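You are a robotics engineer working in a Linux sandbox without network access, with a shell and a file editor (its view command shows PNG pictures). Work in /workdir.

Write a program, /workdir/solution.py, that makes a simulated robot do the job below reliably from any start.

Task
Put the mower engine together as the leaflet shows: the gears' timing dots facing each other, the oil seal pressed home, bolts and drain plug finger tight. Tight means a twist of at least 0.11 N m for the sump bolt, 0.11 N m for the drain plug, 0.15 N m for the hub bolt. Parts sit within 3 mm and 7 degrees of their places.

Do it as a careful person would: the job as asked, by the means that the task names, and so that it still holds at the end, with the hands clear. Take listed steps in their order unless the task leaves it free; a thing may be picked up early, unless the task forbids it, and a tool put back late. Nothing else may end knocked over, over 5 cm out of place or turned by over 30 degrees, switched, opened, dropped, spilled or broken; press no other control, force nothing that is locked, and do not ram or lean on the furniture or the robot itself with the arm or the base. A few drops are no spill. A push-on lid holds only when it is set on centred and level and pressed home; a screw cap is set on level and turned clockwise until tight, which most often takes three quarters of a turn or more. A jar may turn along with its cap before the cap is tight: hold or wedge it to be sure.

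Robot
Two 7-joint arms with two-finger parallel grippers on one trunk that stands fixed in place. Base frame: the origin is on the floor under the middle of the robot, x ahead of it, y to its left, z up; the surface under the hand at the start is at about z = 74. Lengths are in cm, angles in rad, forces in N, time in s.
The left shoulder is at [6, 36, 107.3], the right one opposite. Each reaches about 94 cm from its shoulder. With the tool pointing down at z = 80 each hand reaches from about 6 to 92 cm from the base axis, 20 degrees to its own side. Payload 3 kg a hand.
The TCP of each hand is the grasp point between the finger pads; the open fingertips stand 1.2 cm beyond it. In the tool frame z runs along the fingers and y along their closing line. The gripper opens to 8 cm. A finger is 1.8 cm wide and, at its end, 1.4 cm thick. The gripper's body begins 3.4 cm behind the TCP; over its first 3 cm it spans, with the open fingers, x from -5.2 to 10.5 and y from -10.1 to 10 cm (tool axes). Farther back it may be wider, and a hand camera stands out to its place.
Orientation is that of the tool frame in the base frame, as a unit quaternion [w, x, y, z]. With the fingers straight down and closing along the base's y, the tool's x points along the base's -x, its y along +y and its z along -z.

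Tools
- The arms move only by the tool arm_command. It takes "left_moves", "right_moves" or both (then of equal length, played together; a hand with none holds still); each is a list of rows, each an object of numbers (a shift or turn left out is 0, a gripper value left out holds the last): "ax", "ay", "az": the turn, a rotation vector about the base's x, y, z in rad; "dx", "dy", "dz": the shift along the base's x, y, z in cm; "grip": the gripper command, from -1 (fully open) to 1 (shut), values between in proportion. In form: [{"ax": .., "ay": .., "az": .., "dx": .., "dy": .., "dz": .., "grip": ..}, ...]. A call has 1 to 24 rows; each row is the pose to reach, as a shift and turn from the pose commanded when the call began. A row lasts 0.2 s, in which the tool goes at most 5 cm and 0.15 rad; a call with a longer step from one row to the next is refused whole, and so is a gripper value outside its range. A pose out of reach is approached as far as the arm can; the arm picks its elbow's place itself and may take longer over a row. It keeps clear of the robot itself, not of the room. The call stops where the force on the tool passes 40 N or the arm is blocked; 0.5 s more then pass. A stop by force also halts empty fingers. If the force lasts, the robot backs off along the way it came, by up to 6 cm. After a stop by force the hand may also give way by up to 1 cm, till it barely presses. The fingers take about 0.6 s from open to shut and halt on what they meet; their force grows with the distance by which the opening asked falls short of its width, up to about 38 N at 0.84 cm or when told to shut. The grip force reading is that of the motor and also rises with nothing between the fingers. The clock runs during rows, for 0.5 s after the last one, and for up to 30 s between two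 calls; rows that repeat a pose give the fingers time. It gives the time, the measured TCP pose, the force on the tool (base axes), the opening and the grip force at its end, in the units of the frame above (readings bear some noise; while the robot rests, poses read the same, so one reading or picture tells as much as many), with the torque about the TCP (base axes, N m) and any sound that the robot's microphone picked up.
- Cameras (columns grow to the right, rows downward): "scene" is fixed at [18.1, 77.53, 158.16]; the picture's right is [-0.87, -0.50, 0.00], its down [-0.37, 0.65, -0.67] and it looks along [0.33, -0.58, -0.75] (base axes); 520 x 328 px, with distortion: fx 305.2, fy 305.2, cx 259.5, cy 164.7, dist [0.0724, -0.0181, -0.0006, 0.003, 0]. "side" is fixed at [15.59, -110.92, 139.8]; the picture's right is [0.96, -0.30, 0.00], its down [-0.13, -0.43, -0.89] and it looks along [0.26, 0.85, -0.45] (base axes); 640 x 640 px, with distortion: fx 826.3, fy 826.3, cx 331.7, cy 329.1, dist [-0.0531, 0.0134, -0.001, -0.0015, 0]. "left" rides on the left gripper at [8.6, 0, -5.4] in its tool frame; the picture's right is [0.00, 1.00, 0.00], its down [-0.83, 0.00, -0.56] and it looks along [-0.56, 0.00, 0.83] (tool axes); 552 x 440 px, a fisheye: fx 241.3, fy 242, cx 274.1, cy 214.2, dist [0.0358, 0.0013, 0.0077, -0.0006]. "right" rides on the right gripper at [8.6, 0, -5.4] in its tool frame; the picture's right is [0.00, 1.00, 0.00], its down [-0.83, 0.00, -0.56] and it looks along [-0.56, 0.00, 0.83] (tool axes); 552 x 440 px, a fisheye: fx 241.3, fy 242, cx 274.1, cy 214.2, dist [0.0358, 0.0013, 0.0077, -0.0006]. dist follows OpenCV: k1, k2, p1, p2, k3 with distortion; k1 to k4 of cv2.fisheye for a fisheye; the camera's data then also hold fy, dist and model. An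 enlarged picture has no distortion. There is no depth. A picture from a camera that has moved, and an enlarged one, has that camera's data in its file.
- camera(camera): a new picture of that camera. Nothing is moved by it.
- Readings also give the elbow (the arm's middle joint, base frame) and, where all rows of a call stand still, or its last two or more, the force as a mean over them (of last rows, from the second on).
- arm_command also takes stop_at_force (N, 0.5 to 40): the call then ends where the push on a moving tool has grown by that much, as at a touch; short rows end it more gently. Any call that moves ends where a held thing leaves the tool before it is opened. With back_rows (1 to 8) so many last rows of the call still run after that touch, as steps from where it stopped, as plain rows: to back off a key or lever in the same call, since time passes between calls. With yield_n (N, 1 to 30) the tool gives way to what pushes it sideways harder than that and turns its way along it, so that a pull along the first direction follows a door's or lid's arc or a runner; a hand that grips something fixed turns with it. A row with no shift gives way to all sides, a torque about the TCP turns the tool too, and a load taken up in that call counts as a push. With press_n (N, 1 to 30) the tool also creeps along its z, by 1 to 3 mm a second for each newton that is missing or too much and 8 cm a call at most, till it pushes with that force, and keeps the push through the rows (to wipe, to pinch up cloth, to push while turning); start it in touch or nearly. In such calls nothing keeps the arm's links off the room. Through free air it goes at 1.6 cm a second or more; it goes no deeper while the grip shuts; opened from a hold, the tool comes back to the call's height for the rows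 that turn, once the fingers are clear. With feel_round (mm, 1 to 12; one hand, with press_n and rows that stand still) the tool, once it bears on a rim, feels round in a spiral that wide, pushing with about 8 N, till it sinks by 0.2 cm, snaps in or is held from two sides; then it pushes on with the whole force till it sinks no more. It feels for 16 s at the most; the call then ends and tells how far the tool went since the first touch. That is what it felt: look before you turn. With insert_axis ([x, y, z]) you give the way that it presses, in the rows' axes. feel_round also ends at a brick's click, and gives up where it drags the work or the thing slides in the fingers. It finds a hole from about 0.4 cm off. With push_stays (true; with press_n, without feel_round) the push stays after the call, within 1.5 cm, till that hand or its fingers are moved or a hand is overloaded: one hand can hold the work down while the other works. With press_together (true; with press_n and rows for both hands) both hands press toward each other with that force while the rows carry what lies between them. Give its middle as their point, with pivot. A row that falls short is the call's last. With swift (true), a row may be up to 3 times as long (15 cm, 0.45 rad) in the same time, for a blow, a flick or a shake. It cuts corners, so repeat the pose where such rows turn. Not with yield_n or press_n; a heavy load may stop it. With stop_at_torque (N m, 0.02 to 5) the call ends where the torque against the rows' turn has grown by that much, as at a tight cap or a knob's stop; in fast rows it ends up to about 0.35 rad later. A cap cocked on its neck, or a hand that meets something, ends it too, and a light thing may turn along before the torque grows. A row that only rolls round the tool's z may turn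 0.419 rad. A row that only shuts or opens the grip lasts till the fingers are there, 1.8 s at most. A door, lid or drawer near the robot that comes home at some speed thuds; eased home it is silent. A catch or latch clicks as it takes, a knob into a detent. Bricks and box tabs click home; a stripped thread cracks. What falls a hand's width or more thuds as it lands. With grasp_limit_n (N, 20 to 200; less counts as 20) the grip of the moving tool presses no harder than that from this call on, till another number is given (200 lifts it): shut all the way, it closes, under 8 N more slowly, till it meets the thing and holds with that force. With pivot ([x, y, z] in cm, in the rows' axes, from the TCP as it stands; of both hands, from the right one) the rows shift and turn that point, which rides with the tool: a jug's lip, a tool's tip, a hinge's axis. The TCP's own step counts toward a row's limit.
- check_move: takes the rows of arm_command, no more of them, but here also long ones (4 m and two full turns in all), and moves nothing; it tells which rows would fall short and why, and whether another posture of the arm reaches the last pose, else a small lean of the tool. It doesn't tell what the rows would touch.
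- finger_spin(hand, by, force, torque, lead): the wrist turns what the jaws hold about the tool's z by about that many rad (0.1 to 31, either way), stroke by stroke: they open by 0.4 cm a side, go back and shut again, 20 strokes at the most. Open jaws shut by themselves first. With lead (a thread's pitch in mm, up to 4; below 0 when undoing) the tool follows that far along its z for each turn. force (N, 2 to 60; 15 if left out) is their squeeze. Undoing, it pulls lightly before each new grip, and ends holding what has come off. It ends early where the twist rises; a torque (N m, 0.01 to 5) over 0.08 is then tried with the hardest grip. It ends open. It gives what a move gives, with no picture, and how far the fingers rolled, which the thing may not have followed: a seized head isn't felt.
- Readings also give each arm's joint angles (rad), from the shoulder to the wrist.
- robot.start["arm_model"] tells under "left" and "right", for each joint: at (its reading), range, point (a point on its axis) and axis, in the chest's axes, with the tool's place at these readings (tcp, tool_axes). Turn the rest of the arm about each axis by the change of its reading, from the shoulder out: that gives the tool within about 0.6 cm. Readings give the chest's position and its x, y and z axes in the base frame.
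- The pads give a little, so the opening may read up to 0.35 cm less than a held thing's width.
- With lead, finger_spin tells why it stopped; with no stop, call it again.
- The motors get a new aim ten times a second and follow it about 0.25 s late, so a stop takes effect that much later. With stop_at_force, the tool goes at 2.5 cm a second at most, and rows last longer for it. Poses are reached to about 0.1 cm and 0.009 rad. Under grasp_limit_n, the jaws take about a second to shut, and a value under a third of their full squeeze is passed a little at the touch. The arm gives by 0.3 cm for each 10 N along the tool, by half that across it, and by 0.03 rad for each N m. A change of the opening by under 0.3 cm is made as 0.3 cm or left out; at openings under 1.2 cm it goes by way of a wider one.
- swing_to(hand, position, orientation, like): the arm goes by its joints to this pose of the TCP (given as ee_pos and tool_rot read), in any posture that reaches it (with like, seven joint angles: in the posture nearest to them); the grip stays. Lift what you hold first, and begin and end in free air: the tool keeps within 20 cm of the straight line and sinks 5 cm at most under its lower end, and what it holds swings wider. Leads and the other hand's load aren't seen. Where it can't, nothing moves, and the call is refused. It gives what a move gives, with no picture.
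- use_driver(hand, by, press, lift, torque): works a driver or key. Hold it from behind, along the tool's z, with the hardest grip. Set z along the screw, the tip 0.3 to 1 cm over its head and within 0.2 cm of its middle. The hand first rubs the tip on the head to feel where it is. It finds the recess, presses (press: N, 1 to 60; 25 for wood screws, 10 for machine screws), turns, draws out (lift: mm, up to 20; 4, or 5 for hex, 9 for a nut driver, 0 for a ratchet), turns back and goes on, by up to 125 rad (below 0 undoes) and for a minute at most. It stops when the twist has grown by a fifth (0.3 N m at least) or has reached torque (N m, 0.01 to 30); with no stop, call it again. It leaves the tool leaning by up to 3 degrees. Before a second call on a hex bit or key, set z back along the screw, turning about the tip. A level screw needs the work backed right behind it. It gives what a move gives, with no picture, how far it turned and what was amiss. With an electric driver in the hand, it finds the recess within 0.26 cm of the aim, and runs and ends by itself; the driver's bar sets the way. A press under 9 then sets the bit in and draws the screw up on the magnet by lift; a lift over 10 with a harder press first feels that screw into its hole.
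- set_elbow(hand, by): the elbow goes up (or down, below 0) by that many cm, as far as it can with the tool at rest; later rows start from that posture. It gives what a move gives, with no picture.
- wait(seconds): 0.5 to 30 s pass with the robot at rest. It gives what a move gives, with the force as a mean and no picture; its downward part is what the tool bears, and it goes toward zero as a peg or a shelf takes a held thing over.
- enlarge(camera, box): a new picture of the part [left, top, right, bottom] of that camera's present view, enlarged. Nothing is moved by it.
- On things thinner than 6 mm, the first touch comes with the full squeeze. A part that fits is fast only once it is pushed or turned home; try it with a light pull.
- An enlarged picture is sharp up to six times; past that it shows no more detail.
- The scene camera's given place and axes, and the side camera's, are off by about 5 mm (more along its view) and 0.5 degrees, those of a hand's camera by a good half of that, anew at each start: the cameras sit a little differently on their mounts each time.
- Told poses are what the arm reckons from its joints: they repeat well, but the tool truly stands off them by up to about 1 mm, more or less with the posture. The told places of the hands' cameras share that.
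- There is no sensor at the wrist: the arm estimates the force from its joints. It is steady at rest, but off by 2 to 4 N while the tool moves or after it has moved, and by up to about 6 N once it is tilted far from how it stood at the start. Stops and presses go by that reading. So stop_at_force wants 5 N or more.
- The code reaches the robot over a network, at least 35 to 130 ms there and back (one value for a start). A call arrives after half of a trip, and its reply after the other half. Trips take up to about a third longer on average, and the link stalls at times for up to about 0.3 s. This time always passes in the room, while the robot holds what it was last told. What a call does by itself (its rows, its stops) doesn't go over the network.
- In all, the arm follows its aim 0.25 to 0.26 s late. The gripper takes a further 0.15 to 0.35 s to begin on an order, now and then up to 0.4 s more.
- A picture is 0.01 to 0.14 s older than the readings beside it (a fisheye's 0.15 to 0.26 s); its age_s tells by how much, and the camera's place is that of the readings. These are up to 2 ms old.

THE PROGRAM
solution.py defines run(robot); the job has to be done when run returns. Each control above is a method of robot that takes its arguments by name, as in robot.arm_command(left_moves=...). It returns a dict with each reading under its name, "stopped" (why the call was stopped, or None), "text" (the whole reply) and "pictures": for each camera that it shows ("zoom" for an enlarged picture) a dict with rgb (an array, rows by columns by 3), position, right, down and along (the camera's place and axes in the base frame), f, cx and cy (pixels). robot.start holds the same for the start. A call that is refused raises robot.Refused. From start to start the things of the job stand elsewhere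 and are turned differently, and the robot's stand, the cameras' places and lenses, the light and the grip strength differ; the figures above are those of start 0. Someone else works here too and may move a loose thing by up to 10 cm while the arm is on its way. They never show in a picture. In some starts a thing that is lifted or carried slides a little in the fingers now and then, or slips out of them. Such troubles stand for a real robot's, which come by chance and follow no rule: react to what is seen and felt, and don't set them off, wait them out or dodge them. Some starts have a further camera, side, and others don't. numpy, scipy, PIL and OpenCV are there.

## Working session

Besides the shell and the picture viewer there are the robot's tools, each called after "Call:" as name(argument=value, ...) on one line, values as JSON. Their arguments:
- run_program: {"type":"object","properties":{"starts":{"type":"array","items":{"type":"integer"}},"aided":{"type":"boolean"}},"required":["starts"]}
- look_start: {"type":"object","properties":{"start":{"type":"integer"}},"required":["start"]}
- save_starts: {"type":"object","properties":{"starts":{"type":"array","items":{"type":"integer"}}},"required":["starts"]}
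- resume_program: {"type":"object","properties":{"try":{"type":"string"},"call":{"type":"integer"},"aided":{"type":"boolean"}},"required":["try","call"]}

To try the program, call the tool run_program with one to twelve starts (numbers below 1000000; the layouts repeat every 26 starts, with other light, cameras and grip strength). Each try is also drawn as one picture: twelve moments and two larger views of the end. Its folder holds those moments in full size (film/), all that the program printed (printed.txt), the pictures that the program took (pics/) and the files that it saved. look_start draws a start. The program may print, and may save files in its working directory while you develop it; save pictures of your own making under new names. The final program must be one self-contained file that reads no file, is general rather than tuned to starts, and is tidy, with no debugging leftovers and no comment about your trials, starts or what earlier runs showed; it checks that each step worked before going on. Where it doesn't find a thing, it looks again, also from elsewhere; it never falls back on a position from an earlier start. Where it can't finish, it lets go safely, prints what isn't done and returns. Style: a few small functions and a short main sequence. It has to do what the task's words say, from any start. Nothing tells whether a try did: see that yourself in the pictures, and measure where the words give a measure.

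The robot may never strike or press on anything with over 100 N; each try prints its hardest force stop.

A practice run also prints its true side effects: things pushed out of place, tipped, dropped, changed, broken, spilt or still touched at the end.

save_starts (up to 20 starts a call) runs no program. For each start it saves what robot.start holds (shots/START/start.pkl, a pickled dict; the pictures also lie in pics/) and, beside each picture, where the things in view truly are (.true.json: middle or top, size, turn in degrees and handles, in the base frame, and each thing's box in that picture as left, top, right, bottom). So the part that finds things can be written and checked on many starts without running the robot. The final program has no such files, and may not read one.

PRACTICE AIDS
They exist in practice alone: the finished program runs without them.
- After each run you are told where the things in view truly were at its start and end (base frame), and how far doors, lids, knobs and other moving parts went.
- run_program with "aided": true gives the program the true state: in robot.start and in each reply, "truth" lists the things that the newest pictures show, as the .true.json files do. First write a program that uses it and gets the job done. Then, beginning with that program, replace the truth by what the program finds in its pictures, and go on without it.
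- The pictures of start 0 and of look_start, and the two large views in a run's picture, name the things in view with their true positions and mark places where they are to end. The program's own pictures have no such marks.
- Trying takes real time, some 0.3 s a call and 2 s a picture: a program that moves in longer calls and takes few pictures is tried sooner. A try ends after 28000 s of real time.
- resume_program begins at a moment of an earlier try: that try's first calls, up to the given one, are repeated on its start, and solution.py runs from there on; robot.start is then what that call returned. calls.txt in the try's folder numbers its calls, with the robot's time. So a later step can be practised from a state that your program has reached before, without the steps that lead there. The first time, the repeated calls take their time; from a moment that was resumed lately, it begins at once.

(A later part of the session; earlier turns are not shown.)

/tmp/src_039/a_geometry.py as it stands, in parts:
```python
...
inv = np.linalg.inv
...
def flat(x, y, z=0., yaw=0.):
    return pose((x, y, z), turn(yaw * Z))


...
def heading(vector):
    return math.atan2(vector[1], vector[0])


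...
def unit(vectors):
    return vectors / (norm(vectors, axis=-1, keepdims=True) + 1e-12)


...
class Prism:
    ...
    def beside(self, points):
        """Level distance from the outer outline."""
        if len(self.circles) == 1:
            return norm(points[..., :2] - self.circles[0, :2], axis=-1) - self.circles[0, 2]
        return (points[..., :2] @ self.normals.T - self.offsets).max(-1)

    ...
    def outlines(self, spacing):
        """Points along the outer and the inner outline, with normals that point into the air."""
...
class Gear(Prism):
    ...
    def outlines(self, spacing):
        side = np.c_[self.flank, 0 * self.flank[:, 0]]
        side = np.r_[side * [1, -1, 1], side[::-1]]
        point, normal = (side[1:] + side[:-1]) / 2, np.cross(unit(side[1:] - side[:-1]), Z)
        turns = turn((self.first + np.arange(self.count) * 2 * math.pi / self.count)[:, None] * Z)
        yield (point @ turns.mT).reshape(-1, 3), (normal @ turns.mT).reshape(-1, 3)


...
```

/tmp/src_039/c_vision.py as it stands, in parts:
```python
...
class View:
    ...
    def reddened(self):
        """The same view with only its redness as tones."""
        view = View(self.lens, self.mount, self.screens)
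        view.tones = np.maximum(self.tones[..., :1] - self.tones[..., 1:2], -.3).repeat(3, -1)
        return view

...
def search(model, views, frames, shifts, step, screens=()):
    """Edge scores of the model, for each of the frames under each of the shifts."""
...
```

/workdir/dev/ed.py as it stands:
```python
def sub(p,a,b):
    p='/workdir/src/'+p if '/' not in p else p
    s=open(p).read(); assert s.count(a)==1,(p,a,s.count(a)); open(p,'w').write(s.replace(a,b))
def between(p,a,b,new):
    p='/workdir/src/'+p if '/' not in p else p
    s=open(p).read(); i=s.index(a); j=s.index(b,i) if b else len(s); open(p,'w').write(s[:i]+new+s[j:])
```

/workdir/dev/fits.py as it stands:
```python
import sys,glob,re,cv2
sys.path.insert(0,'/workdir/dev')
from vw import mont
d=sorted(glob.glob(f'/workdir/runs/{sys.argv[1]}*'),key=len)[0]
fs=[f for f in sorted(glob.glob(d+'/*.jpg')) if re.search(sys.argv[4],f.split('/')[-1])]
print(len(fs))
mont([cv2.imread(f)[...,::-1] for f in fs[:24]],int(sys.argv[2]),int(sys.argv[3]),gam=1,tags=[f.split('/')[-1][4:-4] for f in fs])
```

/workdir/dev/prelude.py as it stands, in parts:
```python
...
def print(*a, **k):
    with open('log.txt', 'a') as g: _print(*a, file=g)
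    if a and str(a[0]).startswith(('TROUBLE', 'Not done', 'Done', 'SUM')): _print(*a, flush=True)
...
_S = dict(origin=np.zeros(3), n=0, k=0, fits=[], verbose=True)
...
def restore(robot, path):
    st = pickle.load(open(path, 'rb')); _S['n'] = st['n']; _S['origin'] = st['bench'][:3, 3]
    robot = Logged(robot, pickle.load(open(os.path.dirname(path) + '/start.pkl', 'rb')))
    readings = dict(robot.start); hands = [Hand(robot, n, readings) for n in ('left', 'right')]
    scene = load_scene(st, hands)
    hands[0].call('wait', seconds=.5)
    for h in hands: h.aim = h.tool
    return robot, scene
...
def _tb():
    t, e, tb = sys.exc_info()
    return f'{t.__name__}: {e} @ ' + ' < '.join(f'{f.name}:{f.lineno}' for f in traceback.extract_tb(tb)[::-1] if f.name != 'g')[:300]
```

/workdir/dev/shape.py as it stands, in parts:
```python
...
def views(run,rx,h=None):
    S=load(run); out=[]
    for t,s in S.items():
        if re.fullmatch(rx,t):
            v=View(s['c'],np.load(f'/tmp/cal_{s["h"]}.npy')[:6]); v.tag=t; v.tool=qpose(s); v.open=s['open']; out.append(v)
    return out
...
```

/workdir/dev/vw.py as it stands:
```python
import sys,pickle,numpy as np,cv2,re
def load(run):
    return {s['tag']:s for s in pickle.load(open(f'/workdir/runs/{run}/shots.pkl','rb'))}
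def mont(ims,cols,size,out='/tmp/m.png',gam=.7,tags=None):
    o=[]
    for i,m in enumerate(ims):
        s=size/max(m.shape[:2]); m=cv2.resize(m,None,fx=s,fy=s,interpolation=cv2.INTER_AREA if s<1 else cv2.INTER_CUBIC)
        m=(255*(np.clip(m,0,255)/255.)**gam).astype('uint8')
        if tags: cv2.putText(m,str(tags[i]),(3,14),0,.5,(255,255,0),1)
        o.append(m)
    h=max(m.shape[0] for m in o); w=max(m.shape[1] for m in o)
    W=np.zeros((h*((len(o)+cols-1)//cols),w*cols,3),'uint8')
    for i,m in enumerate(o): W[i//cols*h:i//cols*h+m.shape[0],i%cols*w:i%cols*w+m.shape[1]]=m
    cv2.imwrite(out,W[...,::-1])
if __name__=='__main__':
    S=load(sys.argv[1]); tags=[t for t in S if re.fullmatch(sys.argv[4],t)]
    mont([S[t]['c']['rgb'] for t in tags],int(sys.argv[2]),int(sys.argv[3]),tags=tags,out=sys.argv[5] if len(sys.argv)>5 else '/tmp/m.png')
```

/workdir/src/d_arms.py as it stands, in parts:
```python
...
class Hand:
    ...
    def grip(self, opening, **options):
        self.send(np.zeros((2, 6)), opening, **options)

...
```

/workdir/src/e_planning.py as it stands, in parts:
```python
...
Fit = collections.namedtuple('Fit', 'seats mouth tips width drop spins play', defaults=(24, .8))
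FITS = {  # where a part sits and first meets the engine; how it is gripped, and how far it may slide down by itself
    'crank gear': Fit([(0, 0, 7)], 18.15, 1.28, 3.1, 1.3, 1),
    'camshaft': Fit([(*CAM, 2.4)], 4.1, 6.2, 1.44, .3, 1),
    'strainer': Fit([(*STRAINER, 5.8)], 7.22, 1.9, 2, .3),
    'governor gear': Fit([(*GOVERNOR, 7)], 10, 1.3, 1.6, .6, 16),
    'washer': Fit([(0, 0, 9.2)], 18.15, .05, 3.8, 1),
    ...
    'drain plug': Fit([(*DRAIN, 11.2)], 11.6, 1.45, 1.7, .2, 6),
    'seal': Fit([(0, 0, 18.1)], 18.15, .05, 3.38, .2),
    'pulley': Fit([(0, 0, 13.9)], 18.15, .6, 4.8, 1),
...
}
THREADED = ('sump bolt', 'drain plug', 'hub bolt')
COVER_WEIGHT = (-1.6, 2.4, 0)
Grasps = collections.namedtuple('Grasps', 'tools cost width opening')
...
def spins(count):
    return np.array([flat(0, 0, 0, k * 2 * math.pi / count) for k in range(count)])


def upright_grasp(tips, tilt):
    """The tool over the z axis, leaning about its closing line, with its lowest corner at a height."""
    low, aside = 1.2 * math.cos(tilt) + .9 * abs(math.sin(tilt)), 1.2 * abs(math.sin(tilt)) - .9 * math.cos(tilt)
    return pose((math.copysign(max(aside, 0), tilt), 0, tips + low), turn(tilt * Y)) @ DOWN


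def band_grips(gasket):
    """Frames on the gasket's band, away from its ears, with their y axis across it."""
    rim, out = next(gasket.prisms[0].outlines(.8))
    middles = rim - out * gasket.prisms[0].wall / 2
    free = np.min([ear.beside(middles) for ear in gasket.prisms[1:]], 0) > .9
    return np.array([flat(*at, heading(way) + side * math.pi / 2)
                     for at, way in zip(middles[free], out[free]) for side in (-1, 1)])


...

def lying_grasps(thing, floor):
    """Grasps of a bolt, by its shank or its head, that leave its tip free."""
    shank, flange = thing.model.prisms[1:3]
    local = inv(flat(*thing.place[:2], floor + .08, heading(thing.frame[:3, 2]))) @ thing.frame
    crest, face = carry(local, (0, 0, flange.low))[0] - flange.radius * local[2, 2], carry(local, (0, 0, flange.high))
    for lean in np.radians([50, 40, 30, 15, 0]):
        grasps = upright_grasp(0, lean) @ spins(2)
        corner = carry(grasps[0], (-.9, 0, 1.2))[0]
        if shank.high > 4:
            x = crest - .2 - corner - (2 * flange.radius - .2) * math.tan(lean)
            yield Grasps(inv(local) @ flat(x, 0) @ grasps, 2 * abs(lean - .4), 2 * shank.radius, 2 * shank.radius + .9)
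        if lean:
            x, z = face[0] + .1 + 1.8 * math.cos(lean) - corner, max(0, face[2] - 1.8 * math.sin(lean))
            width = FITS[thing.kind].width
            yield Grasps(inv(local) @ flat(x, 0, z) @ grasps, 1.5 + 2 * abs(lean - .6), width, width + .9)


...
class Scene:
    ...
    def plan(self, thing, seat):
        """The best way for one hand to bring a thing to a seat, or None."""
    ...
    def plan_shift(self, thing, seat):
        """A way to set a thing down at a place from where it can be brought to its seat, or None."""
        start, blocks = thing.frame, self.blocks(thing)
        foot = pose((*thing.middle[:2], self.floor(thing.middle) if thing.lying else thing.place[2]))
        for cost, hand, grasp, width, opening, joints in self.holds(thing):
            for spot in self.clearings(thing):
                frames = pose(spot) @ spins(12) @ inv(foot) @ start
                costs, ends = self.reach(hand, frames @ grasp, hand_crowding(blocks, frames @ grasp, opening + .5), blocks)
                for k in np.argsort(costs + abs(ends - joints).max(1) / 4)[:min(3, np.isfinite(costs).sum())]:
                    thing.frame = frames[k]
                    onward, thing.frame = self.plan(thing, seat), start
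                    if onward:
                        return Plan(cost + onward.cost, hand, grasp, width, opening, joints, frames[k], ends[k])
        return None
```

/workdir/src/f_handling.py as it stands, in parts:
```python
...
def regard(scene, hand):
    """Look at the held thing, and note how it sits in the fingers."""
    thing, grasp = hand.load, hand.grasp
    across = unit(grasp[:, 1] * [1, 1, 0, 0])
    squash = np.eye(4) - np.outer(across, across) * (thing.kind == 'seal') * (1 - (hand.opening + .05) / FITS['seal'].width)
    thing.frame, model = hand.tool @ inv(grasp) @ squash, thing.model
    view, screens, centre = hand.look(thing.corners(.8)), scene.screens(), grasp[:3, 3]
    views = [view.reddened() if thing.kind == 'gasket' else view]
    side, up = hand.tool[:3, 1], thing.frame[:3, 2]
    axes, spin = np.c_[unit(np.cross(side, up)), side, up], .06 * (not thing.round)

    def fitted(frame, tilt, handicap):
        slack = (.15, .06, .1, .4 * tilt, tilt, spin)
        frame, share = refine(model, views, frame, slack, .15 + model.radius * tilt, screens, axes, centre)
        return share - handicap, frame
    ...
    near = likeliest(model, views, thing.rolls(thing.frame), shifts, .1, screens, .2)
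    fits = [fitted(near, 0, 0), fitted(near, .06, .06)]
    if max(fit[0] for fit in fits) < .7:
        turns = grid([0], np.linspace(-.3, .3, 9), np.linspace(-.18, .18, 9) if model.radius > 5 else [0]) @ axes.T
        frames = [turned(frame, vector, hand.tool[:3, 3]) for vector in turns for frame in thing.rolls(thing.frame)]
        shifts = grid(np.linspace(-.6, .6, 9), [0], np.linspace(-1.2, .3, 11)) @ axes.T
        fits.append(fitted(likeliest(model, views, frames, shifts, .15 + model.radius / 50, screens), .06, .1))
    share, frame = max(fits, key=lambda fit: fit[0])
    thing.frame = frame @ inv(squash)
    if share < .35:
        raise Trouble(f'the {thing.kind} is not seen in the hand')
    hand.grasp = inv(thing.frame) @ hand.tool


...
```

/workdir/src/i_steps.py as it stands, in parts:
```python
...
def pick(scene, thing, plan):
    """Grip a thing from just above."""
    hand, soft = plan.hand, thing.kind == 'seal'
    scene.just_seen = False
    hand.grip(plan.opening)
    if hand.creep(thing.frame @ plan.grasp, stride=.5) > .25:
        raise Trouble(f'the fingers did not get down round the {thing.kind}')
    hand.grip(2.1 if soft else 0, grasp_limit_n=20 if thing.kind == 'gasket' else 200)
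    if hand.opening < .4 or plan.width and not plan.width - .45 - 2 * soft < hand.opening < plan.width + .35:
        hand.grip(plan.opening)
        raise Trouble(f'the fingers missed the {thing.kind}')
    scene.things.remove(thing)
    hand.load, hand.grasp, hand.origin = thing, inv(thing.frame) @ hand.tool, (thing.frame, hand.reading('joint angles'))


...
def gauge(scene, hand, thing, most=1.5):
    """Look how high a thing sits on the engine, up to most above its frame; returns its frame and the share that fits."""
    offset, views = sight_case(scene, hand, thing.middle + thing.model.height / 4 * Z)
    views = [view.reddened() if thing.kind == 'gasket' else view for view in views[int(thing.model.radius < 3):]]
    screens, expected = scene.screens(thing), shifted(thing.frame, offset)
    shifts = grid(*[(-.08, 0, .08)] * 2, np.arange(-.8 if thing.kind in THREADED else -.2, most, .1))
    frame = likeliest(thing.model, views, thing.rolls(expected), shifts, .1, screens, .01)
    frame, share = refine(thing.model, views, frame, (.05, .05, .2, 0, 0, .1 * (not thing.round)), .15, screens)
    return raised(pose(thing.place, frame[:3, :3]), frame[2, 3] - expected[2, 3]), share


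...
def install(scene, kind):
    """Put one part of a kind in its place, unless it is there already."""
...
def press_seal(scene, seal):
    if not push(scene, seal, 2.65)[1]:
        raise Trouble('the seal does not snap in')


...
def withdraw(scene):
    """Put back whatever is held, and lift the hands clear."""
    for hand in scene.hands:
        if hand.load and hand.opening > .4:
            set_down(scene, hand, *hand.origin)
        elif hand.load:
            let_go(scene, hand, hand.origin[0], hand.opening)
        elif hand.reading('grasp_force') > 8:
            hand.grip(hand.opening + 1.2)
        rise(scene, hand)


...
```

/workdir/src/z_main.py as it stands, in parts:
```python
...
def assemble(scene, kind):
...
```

```bash
cd /workdir; dev/lg 040_start0 922 956 . 260 | cut -c1-260
```

```text
 922 t1633 swing r -> [12.66,-1.99,15.51] side -35 tilt 0.3 F[0.7,0.4,0.6] o2.18 g3.6 dq 0.02
 923 t1634 swing r -> [6.81,-0.33,21.21] side -10 tilt 0.2 F[2.4,1.0,0.4] o2.18 g2.9 dq 0.02
 924 t1635 swing r -> [-0.02,0.05,21.25] side 15 tilt 0.3 F[0.3,0.9,0.9] o2.18 g2.5 dq 0.04
 925 t1637 arm_c r 4x[0.0,0.0,-1.0] {'saf': 10.0} -> [0.01,0.05,20.22] side 15 tilt 0.3 F[0.2,0.7,1.5] o2.18 g2.7
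 fit_0926_190_seal share 0.89 at [ 0.004 0.018 18.97 ] yaw 63.7 axis [-0.003 0.003 1. ] moved [-0.007 0.038 0.025] turned [ 0. -0. 0.]
 fit_0926_191_seal share 0.92 at [-0.005 0.036 18.96 ] yaw 63.7 axis [ 0.002 -0.022 1. ] moved [-0.016 0.056 0.015] turned [1.411 0.273 0.003]
 fit_0928_192_cover share 0.67 at [0.033 0.015 8.244] yaw 0.1 moved [0.033 0.015 0.004]
 929 t1638 arm_c r 3x[0.04,-0.01,-0.3] -> [-0.01,0.06,19.91] side 15 tilt 0.3 F[0.5,1.0,1.5] o2.18 g2.5
 930 t1640 arm_c r 4x[0.0,0.0,-0.45] {'saf': 10} -> [0.05,0.07,19.52] side 15 tilt 0.3 F[0.2,1.1,0.4] o2.18 g2.9
 931 t1641 arm_c r 2x[0.0,0.0,0.0] g4.2 -> [0.05,0.07,19.52] side 15 tilt 0.3 F[0.2,0.9,0.3] o4.18 g0.0
 932 t1643 arm_c r 8x[0.01,0.03,2.55] -> [0.05,0.13,22.04] side 15 tilt 0.3 F[-0.2,1.0,-0.3] o4.18 g0.0
>> gauge 932 t1643 seal@[0.0,0.0,13.3] 6.65
 fit_0934_193_cover share 0.67 at [0.071 0.019 8.27 ] yaw 0.1 moved [-0.009 0.019 0.03 ]
 fit_0934_194_seal share 0.65 at [ 0.061 -0.001 13.236] yaw 0.1 moved [-0.01 -0.02 0.036]
GAUGE seal 0.14 z 13.09 share 0.65
 TRUTH [('oil seal',[-0.06,0.45,17.6],86.0,43)]
CHECKPOINT 935 {'after': ['seal']}
>> press_seal 935 t1643 seal@[0.0,0.0,13.3]
>> push 935 t1643 seal@[0.0,0.0,13.3] 2.65
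 936 t1646 arm_c r 7x[0.0,0.0,11.95] -> [0.03,0.06,34.01] side 15 tilt 0.3 F[1.1,1.0,0.3] o4.18 g0.1
 937 t1650 swing r -> [0.03,0.02,33.99] side -100 tilt 0.2 F[0.5,1.2,-0.1] o4.18 g0.1 dq 0.03
 938 t1651 arm_c r 6x[0.0,0.0,-12.62] g4.7 -> [-0.02,0.03,21.36] side -100 tilt 0.1 F[0.1,0.5,0.5] o4.68 g0.0
 939 t1653 arm_c r 4x[0.0,0.0,-1.77] {'saf': 10.0} -> [-0.0,0.07,19.58] side -100 tilt 0.2 F[-0.6,-1.1,2.0] o4.68 g0.0
 fit_0941_195_cover share 0.75 at [-0.012 -0.079 8.233] yaw 0.1 moved [-0.012 0.001 -0.007]
 942 t1655 arm_c r 2x[0.0,0.0,0.0] g2.6 -> [0.02,0.07,19.62] side -100 tilt 0.2 F[0.1,-0.9,2.8] o2.69 g0.1
 943 t1656 arm_c r 22x[0.02,-0.07,-4.99] {'saf': 10} -> [0.06,0.14,19.56] side -100 tilt 0.2 F[-0.3,0.2,3.8] o2.71 g1.2 stopped in row 4 (right hand): TOUCH
 944 t1658 arm_c r 22x[-0.01,-0.17,-4.96] {'saf': 10} -> [0.06,0.09,19.56] side -100 tilt 0.1 F[1.3,0.6,2.6] o2.64 g0.3 stopped in row 4 (right hand): TOUCH
 945 t1660 arm_c r 10x[0.0,0.0,0.0] {'press_n': 30} -> [0.14,0.24,19.15] side -100 tilt 0.3 F[-0.2,-0.9,28.1] o2.78 g6.6
 946 t1662 arm_c r 6x[0.0,0.0,0.0] -> [-0.01,0.26,18.36] side -100 tilt 0.2 F[-0.5,3.3,11.5] o2.64 g0.6
 947 t1665 arm_c r 10x[0.0,0.0,0.0] {'press_n': 30} -> [-0.13,0.24,15.67] side -100 tilt 0.5 F[-10.5,-1.6,30.3] o2.76 g6.1
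 948 t1666 arm_c r 6x[0.0,0.0,-0.3] -> [0.22,0.28,15.27] side -100 tilt 0.6 F[0.1,1.9,23.7] o2.62 g0.0
 949 t1669 arm_c r 10x[0.0,0.0,0.0] {'press_n': 30} -> [0.31,0.31,15.22] side -100 tilt 0.8 F[0.3,1.9,29.6] o2.62 g0.1
 950 t1671 arm_c r 6x[0.0,0.0,-0.6] -> [0.3,0.45,15.36] side -100 tilt 1.2 F[-3.2,1.5,6.2] o2.66 g1.6 stopped in row 5 (right hand): the force on the tool passed its limit at 42 N 
 951 t1672 arm_c r 5x[0.0,0.0,0.0] {'press_n': 2} -> [0.3,0.42,15.37] side -100 tilt 1.1 F[-4.4,0.5,3.6] o2.66 g1.7
 952 t1675 arm_c r 10x[0.0,0.0,5.0] -> [0.35,0.34,20.28] side -100 tilt 1.0 F[0.6,2.4,1.6] o2.62 g0.1
 953 t1676 arm_c r 2x[0.0,0.0,0.0] g6.0 -> [0.35,0.34,20.27] side -100 tilt 1.0 F[0.7,2.4,1.6] o6.02 g0.0
Trouble: the seal does not snap in.
>> withdraw 953 t1676
 954 t1678 arm_c r 8x[0.0,0.0,13.71] -> [0.34,0.29,34.06] side -100 tilt 1.0 F[0.0,1.0,0.6] o6.02 g0.0
>> take_stock 954 t1678
 955 t1681 swing r -> [-6.58,-41.7,34.01] side -180 tilt 0.3 F[0.9,0.4,1.8] o6.02 g0.1 dq 0.01
 956 t1684 arm_c r 3x[0.0,0.0,0.0] g8.0 -> [-6.57,-41.7,34.0] side -180 tilt 0.3 F[0.9,0.1,1.7] o7.99 g0.0
--
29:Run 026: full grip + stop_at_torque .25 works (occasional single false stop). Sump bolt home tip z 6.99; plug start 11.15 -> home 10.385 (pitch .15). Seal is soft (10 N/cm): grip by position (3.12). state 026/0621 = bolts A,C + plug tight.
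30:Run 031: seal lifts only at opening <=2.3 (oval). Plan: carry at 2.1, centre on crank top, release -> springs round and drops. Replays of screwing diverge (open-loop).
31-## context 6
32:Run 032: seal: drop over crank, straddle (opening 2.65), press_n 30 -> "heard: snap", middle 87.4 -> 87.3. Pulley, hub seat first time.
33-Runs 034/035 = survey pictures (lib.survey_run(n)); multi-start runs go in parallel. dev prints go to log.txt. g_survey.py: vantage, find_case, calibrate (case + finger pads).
```

```bash
cd /workdir; ls runs/040_start0/*seal*.jpg runs/040_start12/*seal*.jpg | sed 's/.*fit_//' | tr '\n' ' '; grep -h "TRUTH.*seal" runs/040_start12/log.txt; cp runs/040_start12/fit_10[45]*seal.jpg runs/040_start0/; python3 dev/fits.py 040_start0 4 380 '_(09[123]|10[45]).*seal'
```

```text
0914_188_seal.jpg 0917_189_seal.jpg 0926_190_seal.jpg 0926_191_seal.jpg 0934_194_seal.jpg 1031_199_seal.jpg 1034_200_seal.jpg 1043_201_seal.jpg 1043_202_seal.jpg 1051_205_seal.jpg   TRUTH [('oil seal', [-1.65, -0.42, 15.09], 2.0, 86)]
8
```

View /tmp/m.png

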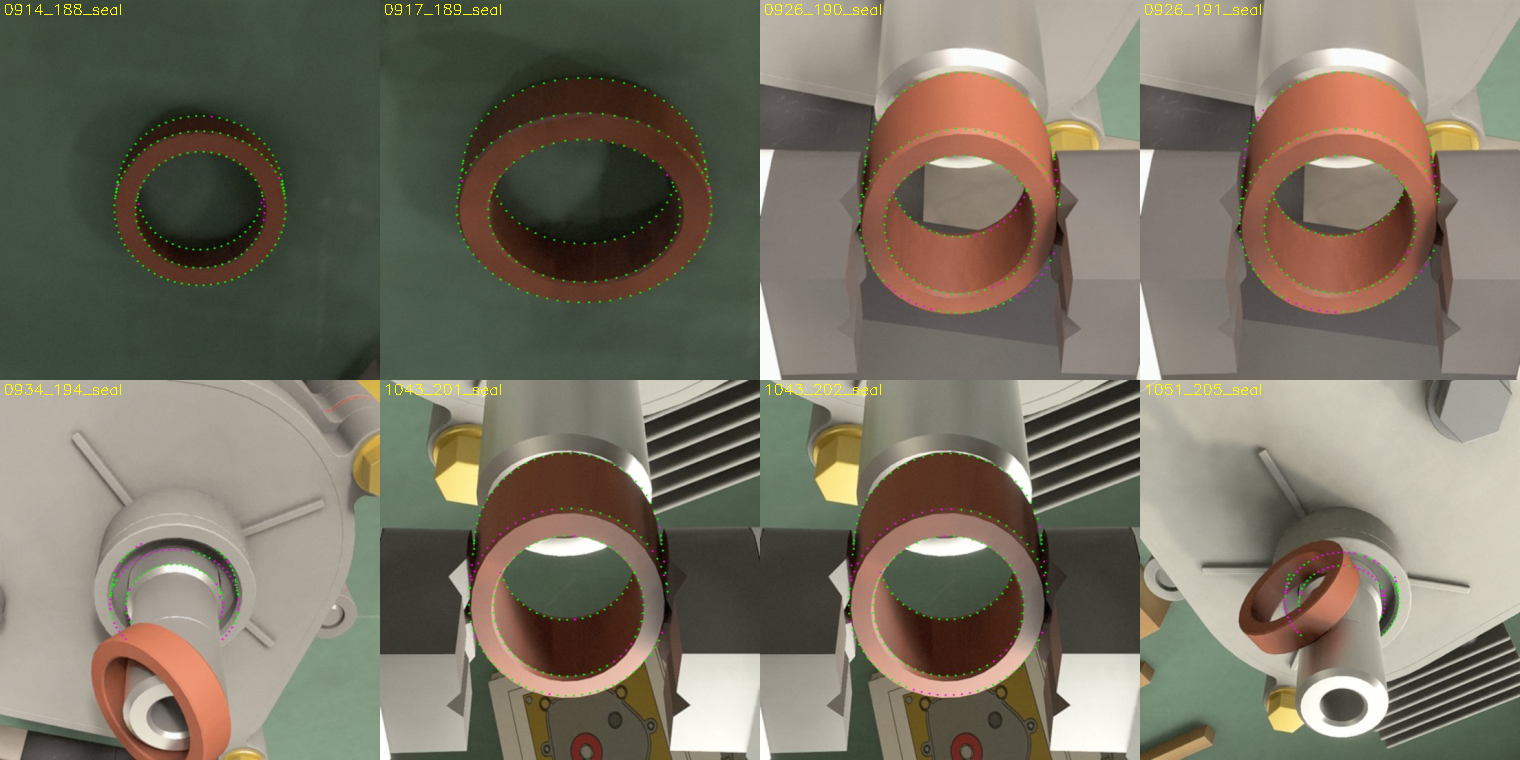

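```bash
cd /workdir; cat > /tmp/e.py <<'EOF'
from ed import *
between('e_planning.py', "def band_grips(", "def lying_grasps(", '''def band_grips(model):
    """Frames on the band of a soft ring, away from any ears, with their y axis across it."""
    rim, out = next(model.prisms[0].outlines(.8))
    middles = rim - out * model.prisms[0].wall / 2
    free = np.all([np.ones(len(rim)), *(ear.beside(middles) > .9 for ear in model.prisms[1:])], 0)
    return np.array([flat(*at, heading(way) + side * math.pi / 2)
                     for at, way in zip(middles[free], out[free]) for side in (-1, 1)])


def standing_grasps(thing):
    fit, soft = FITS[thing.kind], thing.kind in SOFT
    sides = band_grips(thing.model) if soft else spins(12)[1::2] if thing.kind in THREADED else spins(24)
    for tilt in np.radians(TILTS[3 * soft:]):
        tools = sides @ upright_grasp(fit.tips, tilt)
        sag = .6 * abs(tools[:, :3, 1] @ np.cross(COVER_WEIGHT, Z)) * (thing.kind == 'cover')
        yield Grasps(tools, 2 * abs(tilt) + sag, fit.width, fit.width + .9)


''')
sub('e_planning.py', "THREADED = ('sump bolt', 'drain plug', 'hub bolt')\n", "THREADED, SOFT = ('sump bolt', 'drain plug', 'hub bolt'), ('gasket', 'seal')\nTILTS = (0, 15, -15, 30, -30, 40, -40, 50, -50, 58)\n")
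sub('e_planning.py', "'seal': Fit([(0, 0, 18.1)], 18.15, .05, 3.38, .2),", "'seal': Fit([(0, 0, 17.7)], 18.15, .36, .55, .3),")
f='f_handling.py'
sub(f, '''    across = unit(grasp[:, 1] * [1, 1, 0, 0])
    squash = np.eye(4) - np.outer(across, across) * (thing.kind == 'seal') * (1 - (hand.opening + .05) / FITS['seal'].width)
    thing.frame, model = hand.tool @ inv(grasp) @ squash, thing.model
''', "    thing.frame, model = hand.tool @ inv(grasp), thing.model\n")
sub(f, "    thing.frame = frame @ inv(squash)\n", "    thing.frame = frame\n")
f='i_steps.py'
sub(f, "    hand, soft = plan.hand, thing.kind == 'seal'\n    scene.just_seen = False\n", "    hand, scene.just_seen = plan.hand, False\n")
sub(f, "    hand.grip(2.1 if soft else 0, grasp_limit_n=20 if thing.kind == 'gasket' else 200)\n", "    hand.grip(0, grasp_limit_n=20 if thing.kind in SOFT else 200)\n")
sub(f, "if hand.opening < .4 or plan.width and not plan.width - .45 - 2 * soft < hand.opening", "if hand.opening < .15 or plan.width and not plan.width - .45 < hand.opening")
sub(f, "hand.load and hand.opening > .4", "hand.load and hand.opening > .15")
sub(f, "    views = [view.reddened() if thing.kind == 'gasket' else view for view in views[int", "    views = [view.reddened() if thing.kind in SOFT else view for view in views[int")
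EOF
dev/r /tmp/e.py; cat > dev/z1.py <<'EOF'
def run(robot):
    robot, scene = restore(robot, '/workdir/runs/040_start0/state_0908.pkl'); _S['aided'] = True
    try:
        scene.task = 'seal'
        install(scene, 'seal')
        seal = [t for t in scene.things if t.kind == 'seal'][0]
        press_seal(scene, seal)
        for kind in ('pulley', 'hub', 'hub bolt'): assemble(scene, kind)
    except Exception: print('TROUBLE', _tb())
    print('SUM', _S['n'])
EOF
python3 dev/build.py full.py z1.py; grep -n -E '^ *(90[6-9]|91[01])' runs/040_start0/calls.txt | cut -c1-120; cat dev/y2.py | head -12
```

```text
1998 lines
906:906 1608.6 s camera
907:907 1608.7 s enlarge
908:908 1609.0 s camera
909:909 1612.2 s arm_command
910:910 1613.8 s swing_to
911:911 1615.6 s arm_command
def run(robot):
    robot = begin(robot); readings = dict(robot.start)
    scene = Scene([Hand(robot, name, readings) for name in ('left', 'right')])
    try:
        set_up(scene)
        install(scene, 'pulley'); install(scene, 'hub')
        try: install(scene, 'hub bolt')
        except Trouble as e: print('TROUBLE', e); checkpoint(scene)
        top = carry(scene.bench, (0, 0, 19.5))
        if not any(h.load for h in scene.hands):
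            for aside, tilt in (((-12, 0, 0), -10), ((0, 10, 0), 0), ((0, -10, 0), 0)):
                vantage(scene, scene.hands, top + aside, ring(top, 3), [tilt], 26)
```

Call:
resume_program(try="040_start0", call=908, aided=true)

```text
start 0: the program ran to its end; ended at 1978 s after 217 calls; force stops 6, the hardest at 66 N; side effects: none; picture: runs/041_start0/film.png
truly, at the start (base frame, cm): crank gear middle [74.5, 35.2, 75.1], turned -44.0 degrees; camshaft middle [45.2, 25.7, 78.0], turned 4.0 degrees; governor gear middle [70.9, 15.2, 75.1], turned 104.0 degrees; governor spool middle [64.6, 13.3, 74.7], turned 79.0 degrees; oil strainer middle [42.7, -25.3, 75.5], turned -86.0 degrees; thrust washer middle [39.5, -18.5, 75.5], turned -90.0 degrees; dowel pin middle [75.2, -19.3, 75.2], turned -74.0 degrees; dowel pin middle [38.4, -10.7, 75.2], turned 82.0 degrees; sump gasket middle [61.1, -23.8, 75.3], turned -90.0 degrees; sump cover middle [46.2, 45.4, 76.6], turned -100.0 degrees; drive pulley middle [73.2, 25.0, 74.9], turned 44.0 degrees; drive hub middle [55.9, 26.7, 75.6], turned -152.0 degrees; oil seal middle [70.3, -2.4, 74.4], turned -92.0 degrees; sump bolt middle [35.9, -24.2, 74.6], turned -108.0 degrees; sump bolt middle [35.1, -35.5, 74.6], turned -31.0 degrees; sump bolt middle [40.7, -7.6, 74.7], turned 27.0 degrees
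truly, at the end (base frame, cm): crank gear middle [53.0, 2.8, 82.1], turned -91.0 degrees; camshaft middle [53.0, 8.2, 80.4], turned -90.0 degrees; governor gear middle [48.0, 6.9, 82.1], turned -69.0 degrees; oil strainer middle [47.6, 0.4, 81.3], turned -41.0 degrees; thrust washer middle [53.0, 2.8, 83.3], turned -15.0 degrees; dowel pin middle [51.1, -3.5, 82.2], turned 97.0 degrees; dowel pin middle [52.1, 13.9, 82.0], turned -9.0 degrees; sump gasket middle [51.4, 5.2, 82.1], turned -90.0 degrees; sump cover middle [51.4, 5.2, 84.8], turned -90.0 degrees; drive pulley middle [53.0, 2.8, 88.8], turned -1.0 degrees; drive hub middle [53.0, 2.8, 91.3], turned -166.0 degrees; oil seal middle [53.0, 2.8, 87.3], turned -10.0 degrees; sump bolt middle [57.3, -2.0, 84.3], turned 2.0 degrees; sump bolt middle [46.7, 10.7, 83.6], turned 117.0 degrees; sump bolt middle [45.0, -2.1, 83.6], turned 128.0 degrees; sump bolt middle [57.5, 11.8, 83.8], turned 111.0 degrees
SUM 1125
```

```bash
cd /workdir; dev/ov 041_start0; dev/lg 041_start0 908 952 '^>>|fit_.*seal|TRUTH|stopped|heard| g[0-9]\.[0-9] |press' 210 | head -40; python3 dev/fits.py 041_start0 4 380 'seal'
```

```text
@909 seal,0.35/13.30/.68;press_seal@936 seal;@951 pulley,-0.09/13.81/.90;@980 hub,-0.05/15.65/.91;@1008 hub bolt;make_way@1008 ,-0.20/17.40/.70;tighten@1063 hub bolt,-0.02/16.98/.73,0.08/16.66/.77,-0.05/16.56/.79;

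>> install 909 t1599 seal
>> approach 909 t1599 seal@[17.3,-5.1,0.6] right cost 3.4 w0.55
 911 t1605 swing r -> [16.59,-6.34,33.88] side 148 tilt 30.1 F[0.3,0.4,0.6] o2.76 g0.0 dq 0.07
 912 t1607 arm_c r 2x[0.0,0.0,0.0] g8.0 -> [16.6,-6.32,33.91] side 148 tilt 30.1 F[0.8,0.6,1.1] o7.94 g0.1
 fit_0915_001_seal share 0.94 at [17.331 -5.18 0.188] yaw 0.0 moved [-0.01 -0.087 0.017]
 fit_0918_002_seal share 0.89 at [17.333 -5.202 0.138] yaw 0.0 moved [ 0.003 0.007 -0.051]
>> pick 918 t1614 seal@[17.3,-5.2,0.5] right cost 3.4 w0.55
 919 t1616 arm_c r 2x[0.0,0.0,0.0] g1.5 -> [16.56,-6.45,5.52] side 148 tilt 30.0 F[-0.5,-0.2,-1.0] o1.44 g0.0
 921 t1620 arm_c r 2x[0.0,0.0,0.0] g0.0 {'grasp_limit_n': 20} -> [16.6,-6.48,1.98] side 148 tilt 30.1 F[-1.4,0.1,0.0] o0.36 g20.3
>> insert 921 t1620 right cost 3.4 w0.55
 fit_0927_003_seal share 0.80 at [ 0.041 -0.012 19.056] yaw 75.1 axis [ 0.002 -0.003 1. ] moved [-0.033 -0.08 0.113]
 fit_0927_004_seal share 0.85 at [ 0.031 -0.012 19.061] yaw 75.1 axis [ 0.031 -0.009 0.999] moved [-0.042 -0.08 0.118] turned [0.38 1.663 0.005]
 932 t1633 arm_c r 2x[0.0,0.0,0.0] g1.4 -> [1.1,-1.11,19.78] side -137 tilt 30.1 F[-1.2,1.2,0.2] o1.37 g0.1
>> gauge 933 t1636 seal@[0.0,0.0,13.3] 6.47
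 fit_0935_007_seal share 0.68 at [-0.007 -0.05 13.452] yaw 0.1 moved [-0.001 -0.022 0.152]
 TRUTH [('oil seal',[0.04,0.05,13.4],80.0,0)]
>> press_seal 936 t1636 seal@[0.0,0.0,13.3]
>> push 936 t1636 seal@[0.0,0.0,13.3] 2.65
 938 t1640 swing r -> [0.01,-0.01,33.92] side -100 tilt 0.2 F[0.7,1.7,-1.0] o1.37 g0.1 dq 0.07
 939 t1642 arm_c r 6x[0.0,0.0,-12.62] g4.7 -> [0.04,0.05,21.26] side -100 tilt 0.1 F[-0.2,1.3,-0.9] o4.68 g0.1
 943 t1646 arm_c r 2x[0.0,0.0,0.0] g2.6 -> [0.01,0.06,19.6] side -100 tilt 0.1 F[-0.7,1.4,0.0] o2.66 g0.1
 944 t1651 arm_c r 22x[0.01,-0.06,-4.95] {'saf': 10} -> [0.03,0.01,15.12] side -100 tilt 0.1 F[0.8,0.4,1.1] o2.66 g0.0 stopped in row 22 (right hand): TOUCH
 945 t1652 arm_c r 4x[0.0,-0.02,-0.48] {'saf': 10} -> [0.03,0.03,15.12] side -100 tilt 0.1 F[0.4,0.5,1.2] o2.66 g0.0 stopped in row 4 (right hand): TOUCH
 946 t1655 arm_c r 10x[0.0,0.0,0.0] {'press_n': 30} -> [0.05,0.04,14.97] side -100 tilt 0.1 F[-9.2,-8.1,30.7] o2.66 g0.1 heard: snap
 948 t1658 arm_c r 5x[0.0,0.0,0.0] {'press_n': 2} -> [0.05,0.04,14.99] side -100 tilt 0.2 F[0.2,-0.1,3.0] o2.66 g0.1
 950 t1662 arm_c r 2x[0.0,0.0,0.0] g6.0 -> [0.07,0.03,19.95] side -100 tilt 0.1 F[-0.1,-0.1,0.1] o5.98 g0.1
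 TRUTH [('oil seal',[0.04,0.05,13.3],80.0,0)]
>> install 951 t1662 pulley
>> approach 951 t1662 pulley@[20.2,22.4,1.0] left cost 1.2 w4.8
5
```

View /tmp/m.png

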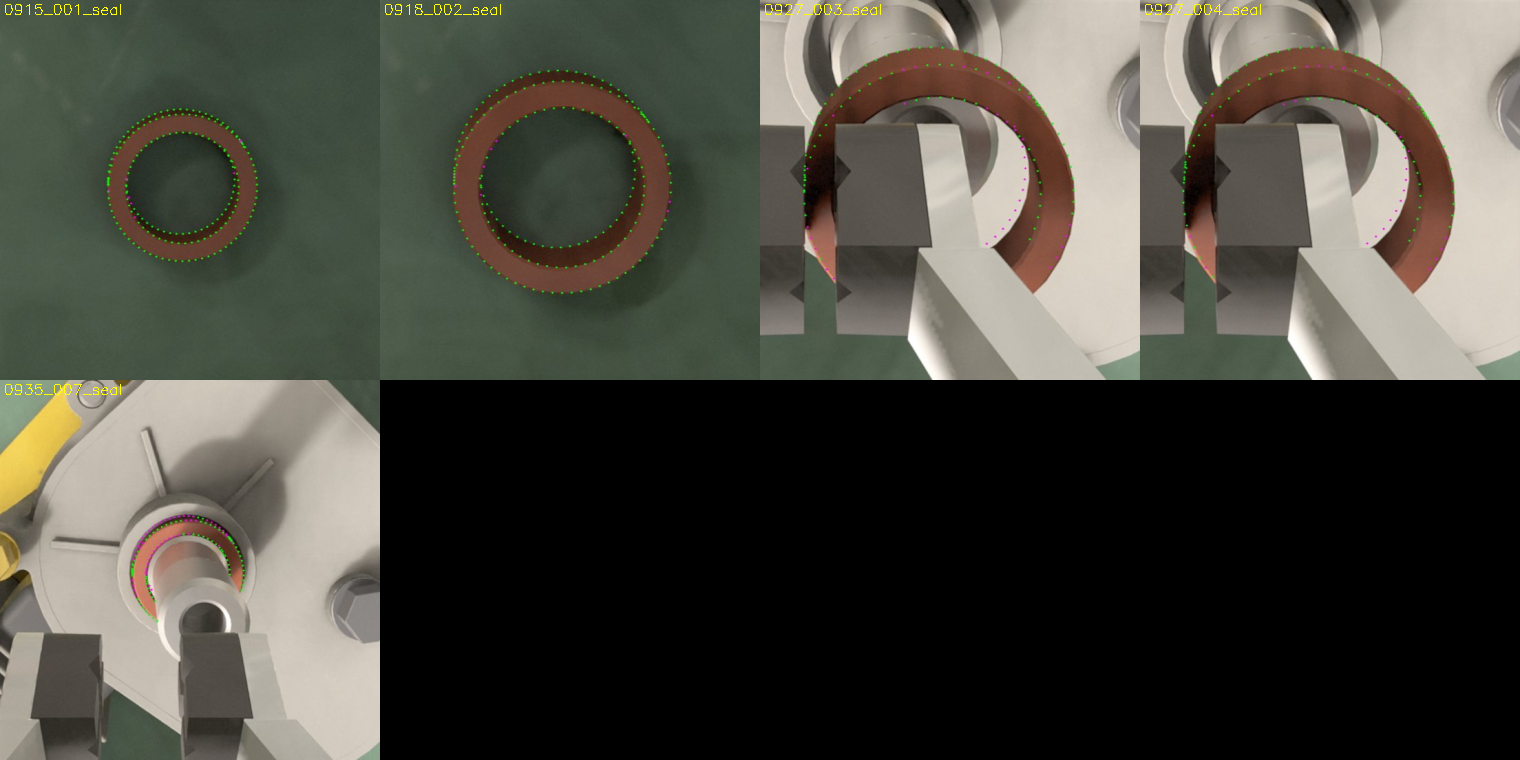

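```bash
cd /workdir; dev/lg 041_start0 1063 1126 'torque|stopped|GAUGE|heard' 230 | tail -14; grep -E "TRUTH" runs/041_start0/log.txt | tail -2 | cut -c1-300; cat runs/041_start0/printed.txt | tail -5; grep -n -i -E "stop" runs/041_start0/calls.txt | head
```

```text
 1093 t1911 arm_c l 6x[0.0,0.0,0.0,0.0,-0.0,-2.09] {'stop_at_torque': 0.25} -> [0.08,0.13,20.94] side 70 tilt 0.1 F[0.6,1.4,-1.9] o1.58 g38.1
 1095 t1916 arm_c l 6x[0.0,0.0,0.0,0.0,-0.0,-2.09] {'stop_at_torque': 0.25} -> [0.07,0.09,20.89] side 70 tilt 0.1 F[-0.2,3.1,-0.8] o1.58 g38.4
 1097 t1922 arm_c l 6x[0.0,0.0,0.0,0.0,-0.0,-2.09] {'stop_at_torque': 0.25} -> [0.06,0.1,20.8] side 70 tilt 0.2 F[1.9,1.8,-1.2] o1.61 g37.8
 1099 t1927 arm_c l 6x[0.0,0.0,0.0,0.0,-0.0,-2.09] {'stop_at_torque': 0.25} -> [0.08,0.12,20.78] side 70 tilt 0.2 F[0.6,3.6,-1.3] o1.58 g38.2
 1101 t1932 arm_c l 6x[0.0,0.0,0.0,0.0,-0.0,-2.09] {'stop_at_torque': 0.25} -> [0.07,0.1,20.77] side 70 tilt 0.2 F[2.3,2.4,-0.2] o1.58 g37.6
 1103 t1938 arm_c l 6x[0.0,0.0,0.0,0.0,-0.0,-2.09] {'stop_at_torque': 0.25} -> [0.05,0.08,20.71] side 70 tilt 0.2 F[2.1,0.7,-1.4] o1.58 g38.1
 1105 t1943 arm_c l 6x[0.0,0.0,0.0,0.0,-0.0,-2.09] {'stop_at_torque': 0.25} -> [0.05,0.09,20.6] side 70 tilt 0.1 F[3.6,1.2,-0.1] o1.61 g37.9
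 1107 t1948 arm_c l 6x[0.0,0.0,0.0,0.0,-0.0,-2.09] {'stop_at_torque': 0.25} -> [0.08,0.08,20.55] side 70 tilt 0.2 F[1.4,0.7,-1.8] o1.61 g37.8
GAUGE hub bolt 0.08 z 16.66 share 0.77
 1114 t1959 arm_c l 6x[0.0,0.0,0.0,-0.0,0.0,-2.09] {'stop_at_torque': 0.25} -> [0.07,0.14,20.62] side 70 tilt 0.1 F[0.9,2.4,-1.5] o1.58 g38.4
 1116 t1965 arm_c l 6x[0.0,0.0,0.0,0.0,0.0,-2.09] {'stop_at_torque': 0.25} -> [0.06,0.05,20.63] side 81 tilt 0.1 F[-1.3,-0.2,-2.3] o1.58 g37.9 stopped in row 6 (left hand): the torque grew by the amount asked
 1118 t1970 arm_c l 6x[0.0,0.0,0.0,-0.0,0.0,-2.09] {'stop_at_torque': 0.25} -> [-0.08,0.05,20.6] side -174 tilt 0.4 F[-2.2,-0.8,-0.7] o1.73 g38.2 stopped in row 2 (left hand): the torque grew by the amount asked
 1120 t1975 arm_c l 6x[0.0,0.0,0.0,-0.0,0.0,-2.09] {'stop_at_torque': 0.25} -> [0.05,0.05,20.65] side 73 tilt 0.1 F[-5.1,2.5,2.1] o1.63 g38.0 stopped in row 6 (left hand): the torque grew by the amount asked
GAUGE hub bolt -0.05 z 16.56 share 0.79
  TRUTH [('drive hub', [0.04, 0.05, 17.3], -76.0, 0)]
  TRUTH [('drive hub', [0.04, 0.05, 17.3], -76.0, 0)]
SUM 1125
```

```bash
cd /workdir; cat > dev/tq <<'EOF'
#!/bin/bash
# tq RUN: strokes of each tightening: turned degrees / torque z / opening, * = stop
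python3 - "$1" <<'PY'
import re,sys
side=None
for l in open(f'/workdir/runs/{sys.argv[1]}/log.txt'):
    if l.startswith('>> tighten'): print('\n'+' '.join(l.split()[2:3]+l.split()[4:6])[:14],end=': ')
    if l.startswith('GAUGE') and side is not None and 'on' in dir() and on: print('[z'+l.split()[-3]+']',end=' ')
    if l.startswith('>> '): on=l.startswith(('>> tighten','>> gauge')) and (l.startswith('>> tighten') or globals().get('on'))
    m=re.search(r'side (-?\d+).* M\[(.*?)\] o([\d.]+)',l)
    if m:
        s=int(m[1])
        if 'stop_at_torque' in l: print(f"{(side-s+20)%360-20}/{float(m[2].split(',')[2]):.2f}/{m[3]}"+'*'*('stopped' in l),end=' ')
        side=s
print()
PY
EOF
chmod +x dev/tq; dev/tq 041_start0; dev/tq 040_start0 | sed -E 's/: .*(.{210})$/: ...\1/'; dev/tq 040_start12 | sed -E 's/: .*(.{210})$/: ...\1/'
```

```text
1063 hub bolt@: 120/0.01/1.75 120/-0.07/1.75 120/0.01/1.75 120/0.11/1.78 120/0.10/1.73 120/0.06/1.58 120/0.05/1.58 120/0.00/1.58 [z16.98] 120/0.06/1.58 120/-0.04/1.58 120/0.07/1.61 120/0.07/1.58 120/0.00/1.58 120/-0.05/1.58 120/-0.06/1.61 120/0.04/1.61 [z16.66] 120/-0.03/1.58 109/-0.23/1.58* 5/0.30/1.73* 117/0.26/1.63* [z16.56] 

570 sump bolt@: ...[z7.33] 120/-0.03/1.18 120/-0.06/1.18 19/-0.04/1.2* 120/-0.10/1.34 120/0.03/1.22 120/-0.03/1.2 120/-0.09/1.2 120/0.01/1.2 [z6.96] 120/-0.13/1.2 120/-0.17/1.18 116/-0.03/1.2* 2/0.17/1.22* 119/-0.04/1.2* [z6.92] 
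635 sump bolt@: 120/0.15/1.34 120/0.10/1.34 120/0.09/1.34* 119/-0.08/1.34* 120/0.07/1.34* [z7.38] 120/0.00/1.37* 120/0.08/1.37* 120/-0.03/1.32 [z7.26] 119/0.08/1.37* 119/-0.03/1.32* 119/0.00/1.32* [z7.17] 
680 sump bolt@: ....02/1.32 100/0.01/1.18 100/0.01/1.32 100/-0.06/1.32 100/-0.05/1.18 100/-0.07/1.3 [z7.03] 100/0.02/1.37 100/-0.10/1.2 100/0.04/1.32 100/0.00/1.32 100/-0.01/1.2 40/0.11/1.32* 27/-0.05/1.18* 37/0.10/1.22* [z6.99] 
750 sump bolt@: ....18 120/-0.09/1.18 [z7.23] 120/-0.01/1.2 120/-0.03/1.2 120/-0.14/1.2 120/-0.10/1.2 120/-0.03/1.2 120/-0.09/1.2 120/-0.03/1.2 120/-0.16/1.2 [z7.04] 120/0.04/1.18 118/0.04/1.18* 2/-0.03/1.18* 6/0.22/1.2* [z6.90] 
844 drain plug: ... [z10.76] 100/-0.15/1.8 100/-0.04/1.61 100/0.10/1.8 100/0.08/1.8 100/0.02/1.61 100/-0.17/1.8 100/-0.08/1.8 100/-0.04/1.61 [z10.46] 100/0.00/1.8 100/-0.05/1.8 39/-0.03/1.63* 39/0.16/1.63* 36/0.00/1.63* [z10.17] 

617 sump bolt@: ...7 120/-0.01/1.17 [z7.35] 120/0.04/1.17 120/0.14/1.17 120/0.20/1.17 120/0.17/1.17 120/0.01/1.17 120/0.06/1.17 120/0.26/1.17 120/0.20/1.17 [z7.07] 120/0.15/1.17 106/0.03/1.17* 10/0.28/1.24* 72/0.18/1.25* [z6.89] 
679 sump bolt@: 120/0.07/1.34 120/0.14/1.34 120/0.07/1.36* 120/-0.03/1.33* 120/-0.07/1.33 120/0.33/1.33 120/-0.06/1.33* 119/-0.04/1.33* [z7.21] 119/0.12/1.35* 119/0.00/1.34* 119/0.04/1.2* [z7.14] 
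719 sump bolt@: ... 100/-0.13/1.33 100/-0.02/1.17 [z7.08] 100/-0.16/1.3 100/-0.15/1.35 100/-0.08/1.17 100/-0.11/1.3 100/-0.01/1.32 100/-0.09/1.17 59/-0.20/1.18* 5/0.00/1.17* [z6.95] 8/0.36/1.19* 6/0.19/1.18* 6/0.36/1.18* [z6.95] 
800 sump bolt@: ...7 [z7.22] 120/0.01/1.2 120/-0.05/1.2 120/-0.06/1.2 120/-0.05/1.2 120/-0.20/1.2 120/-0.04/1.2 120/0.00/1.2 120/-0.10/1.17 [z7.06] 120/-0.13/1.17 120/-0.01/1.17 39/-0.07/1.17* 50/-0.02/1.17* 0/0.25/1.22* [z6.94] 
961 drain plug: ... [z10.77] 100/0.05/1.81 100/0.19/1.59 100/-0.01/1.78 100/0.07/1.81 100/0.09/1.59 65/0.11/1.78* 100/0.00/1.61 100/0.05/1.79 [z10.47] 100/-0.07/1.8 100/0.05/1.59 60/0.14/1.76* 40/0.22/1.64* 3/0.03/1.79* [z10.52] 
```

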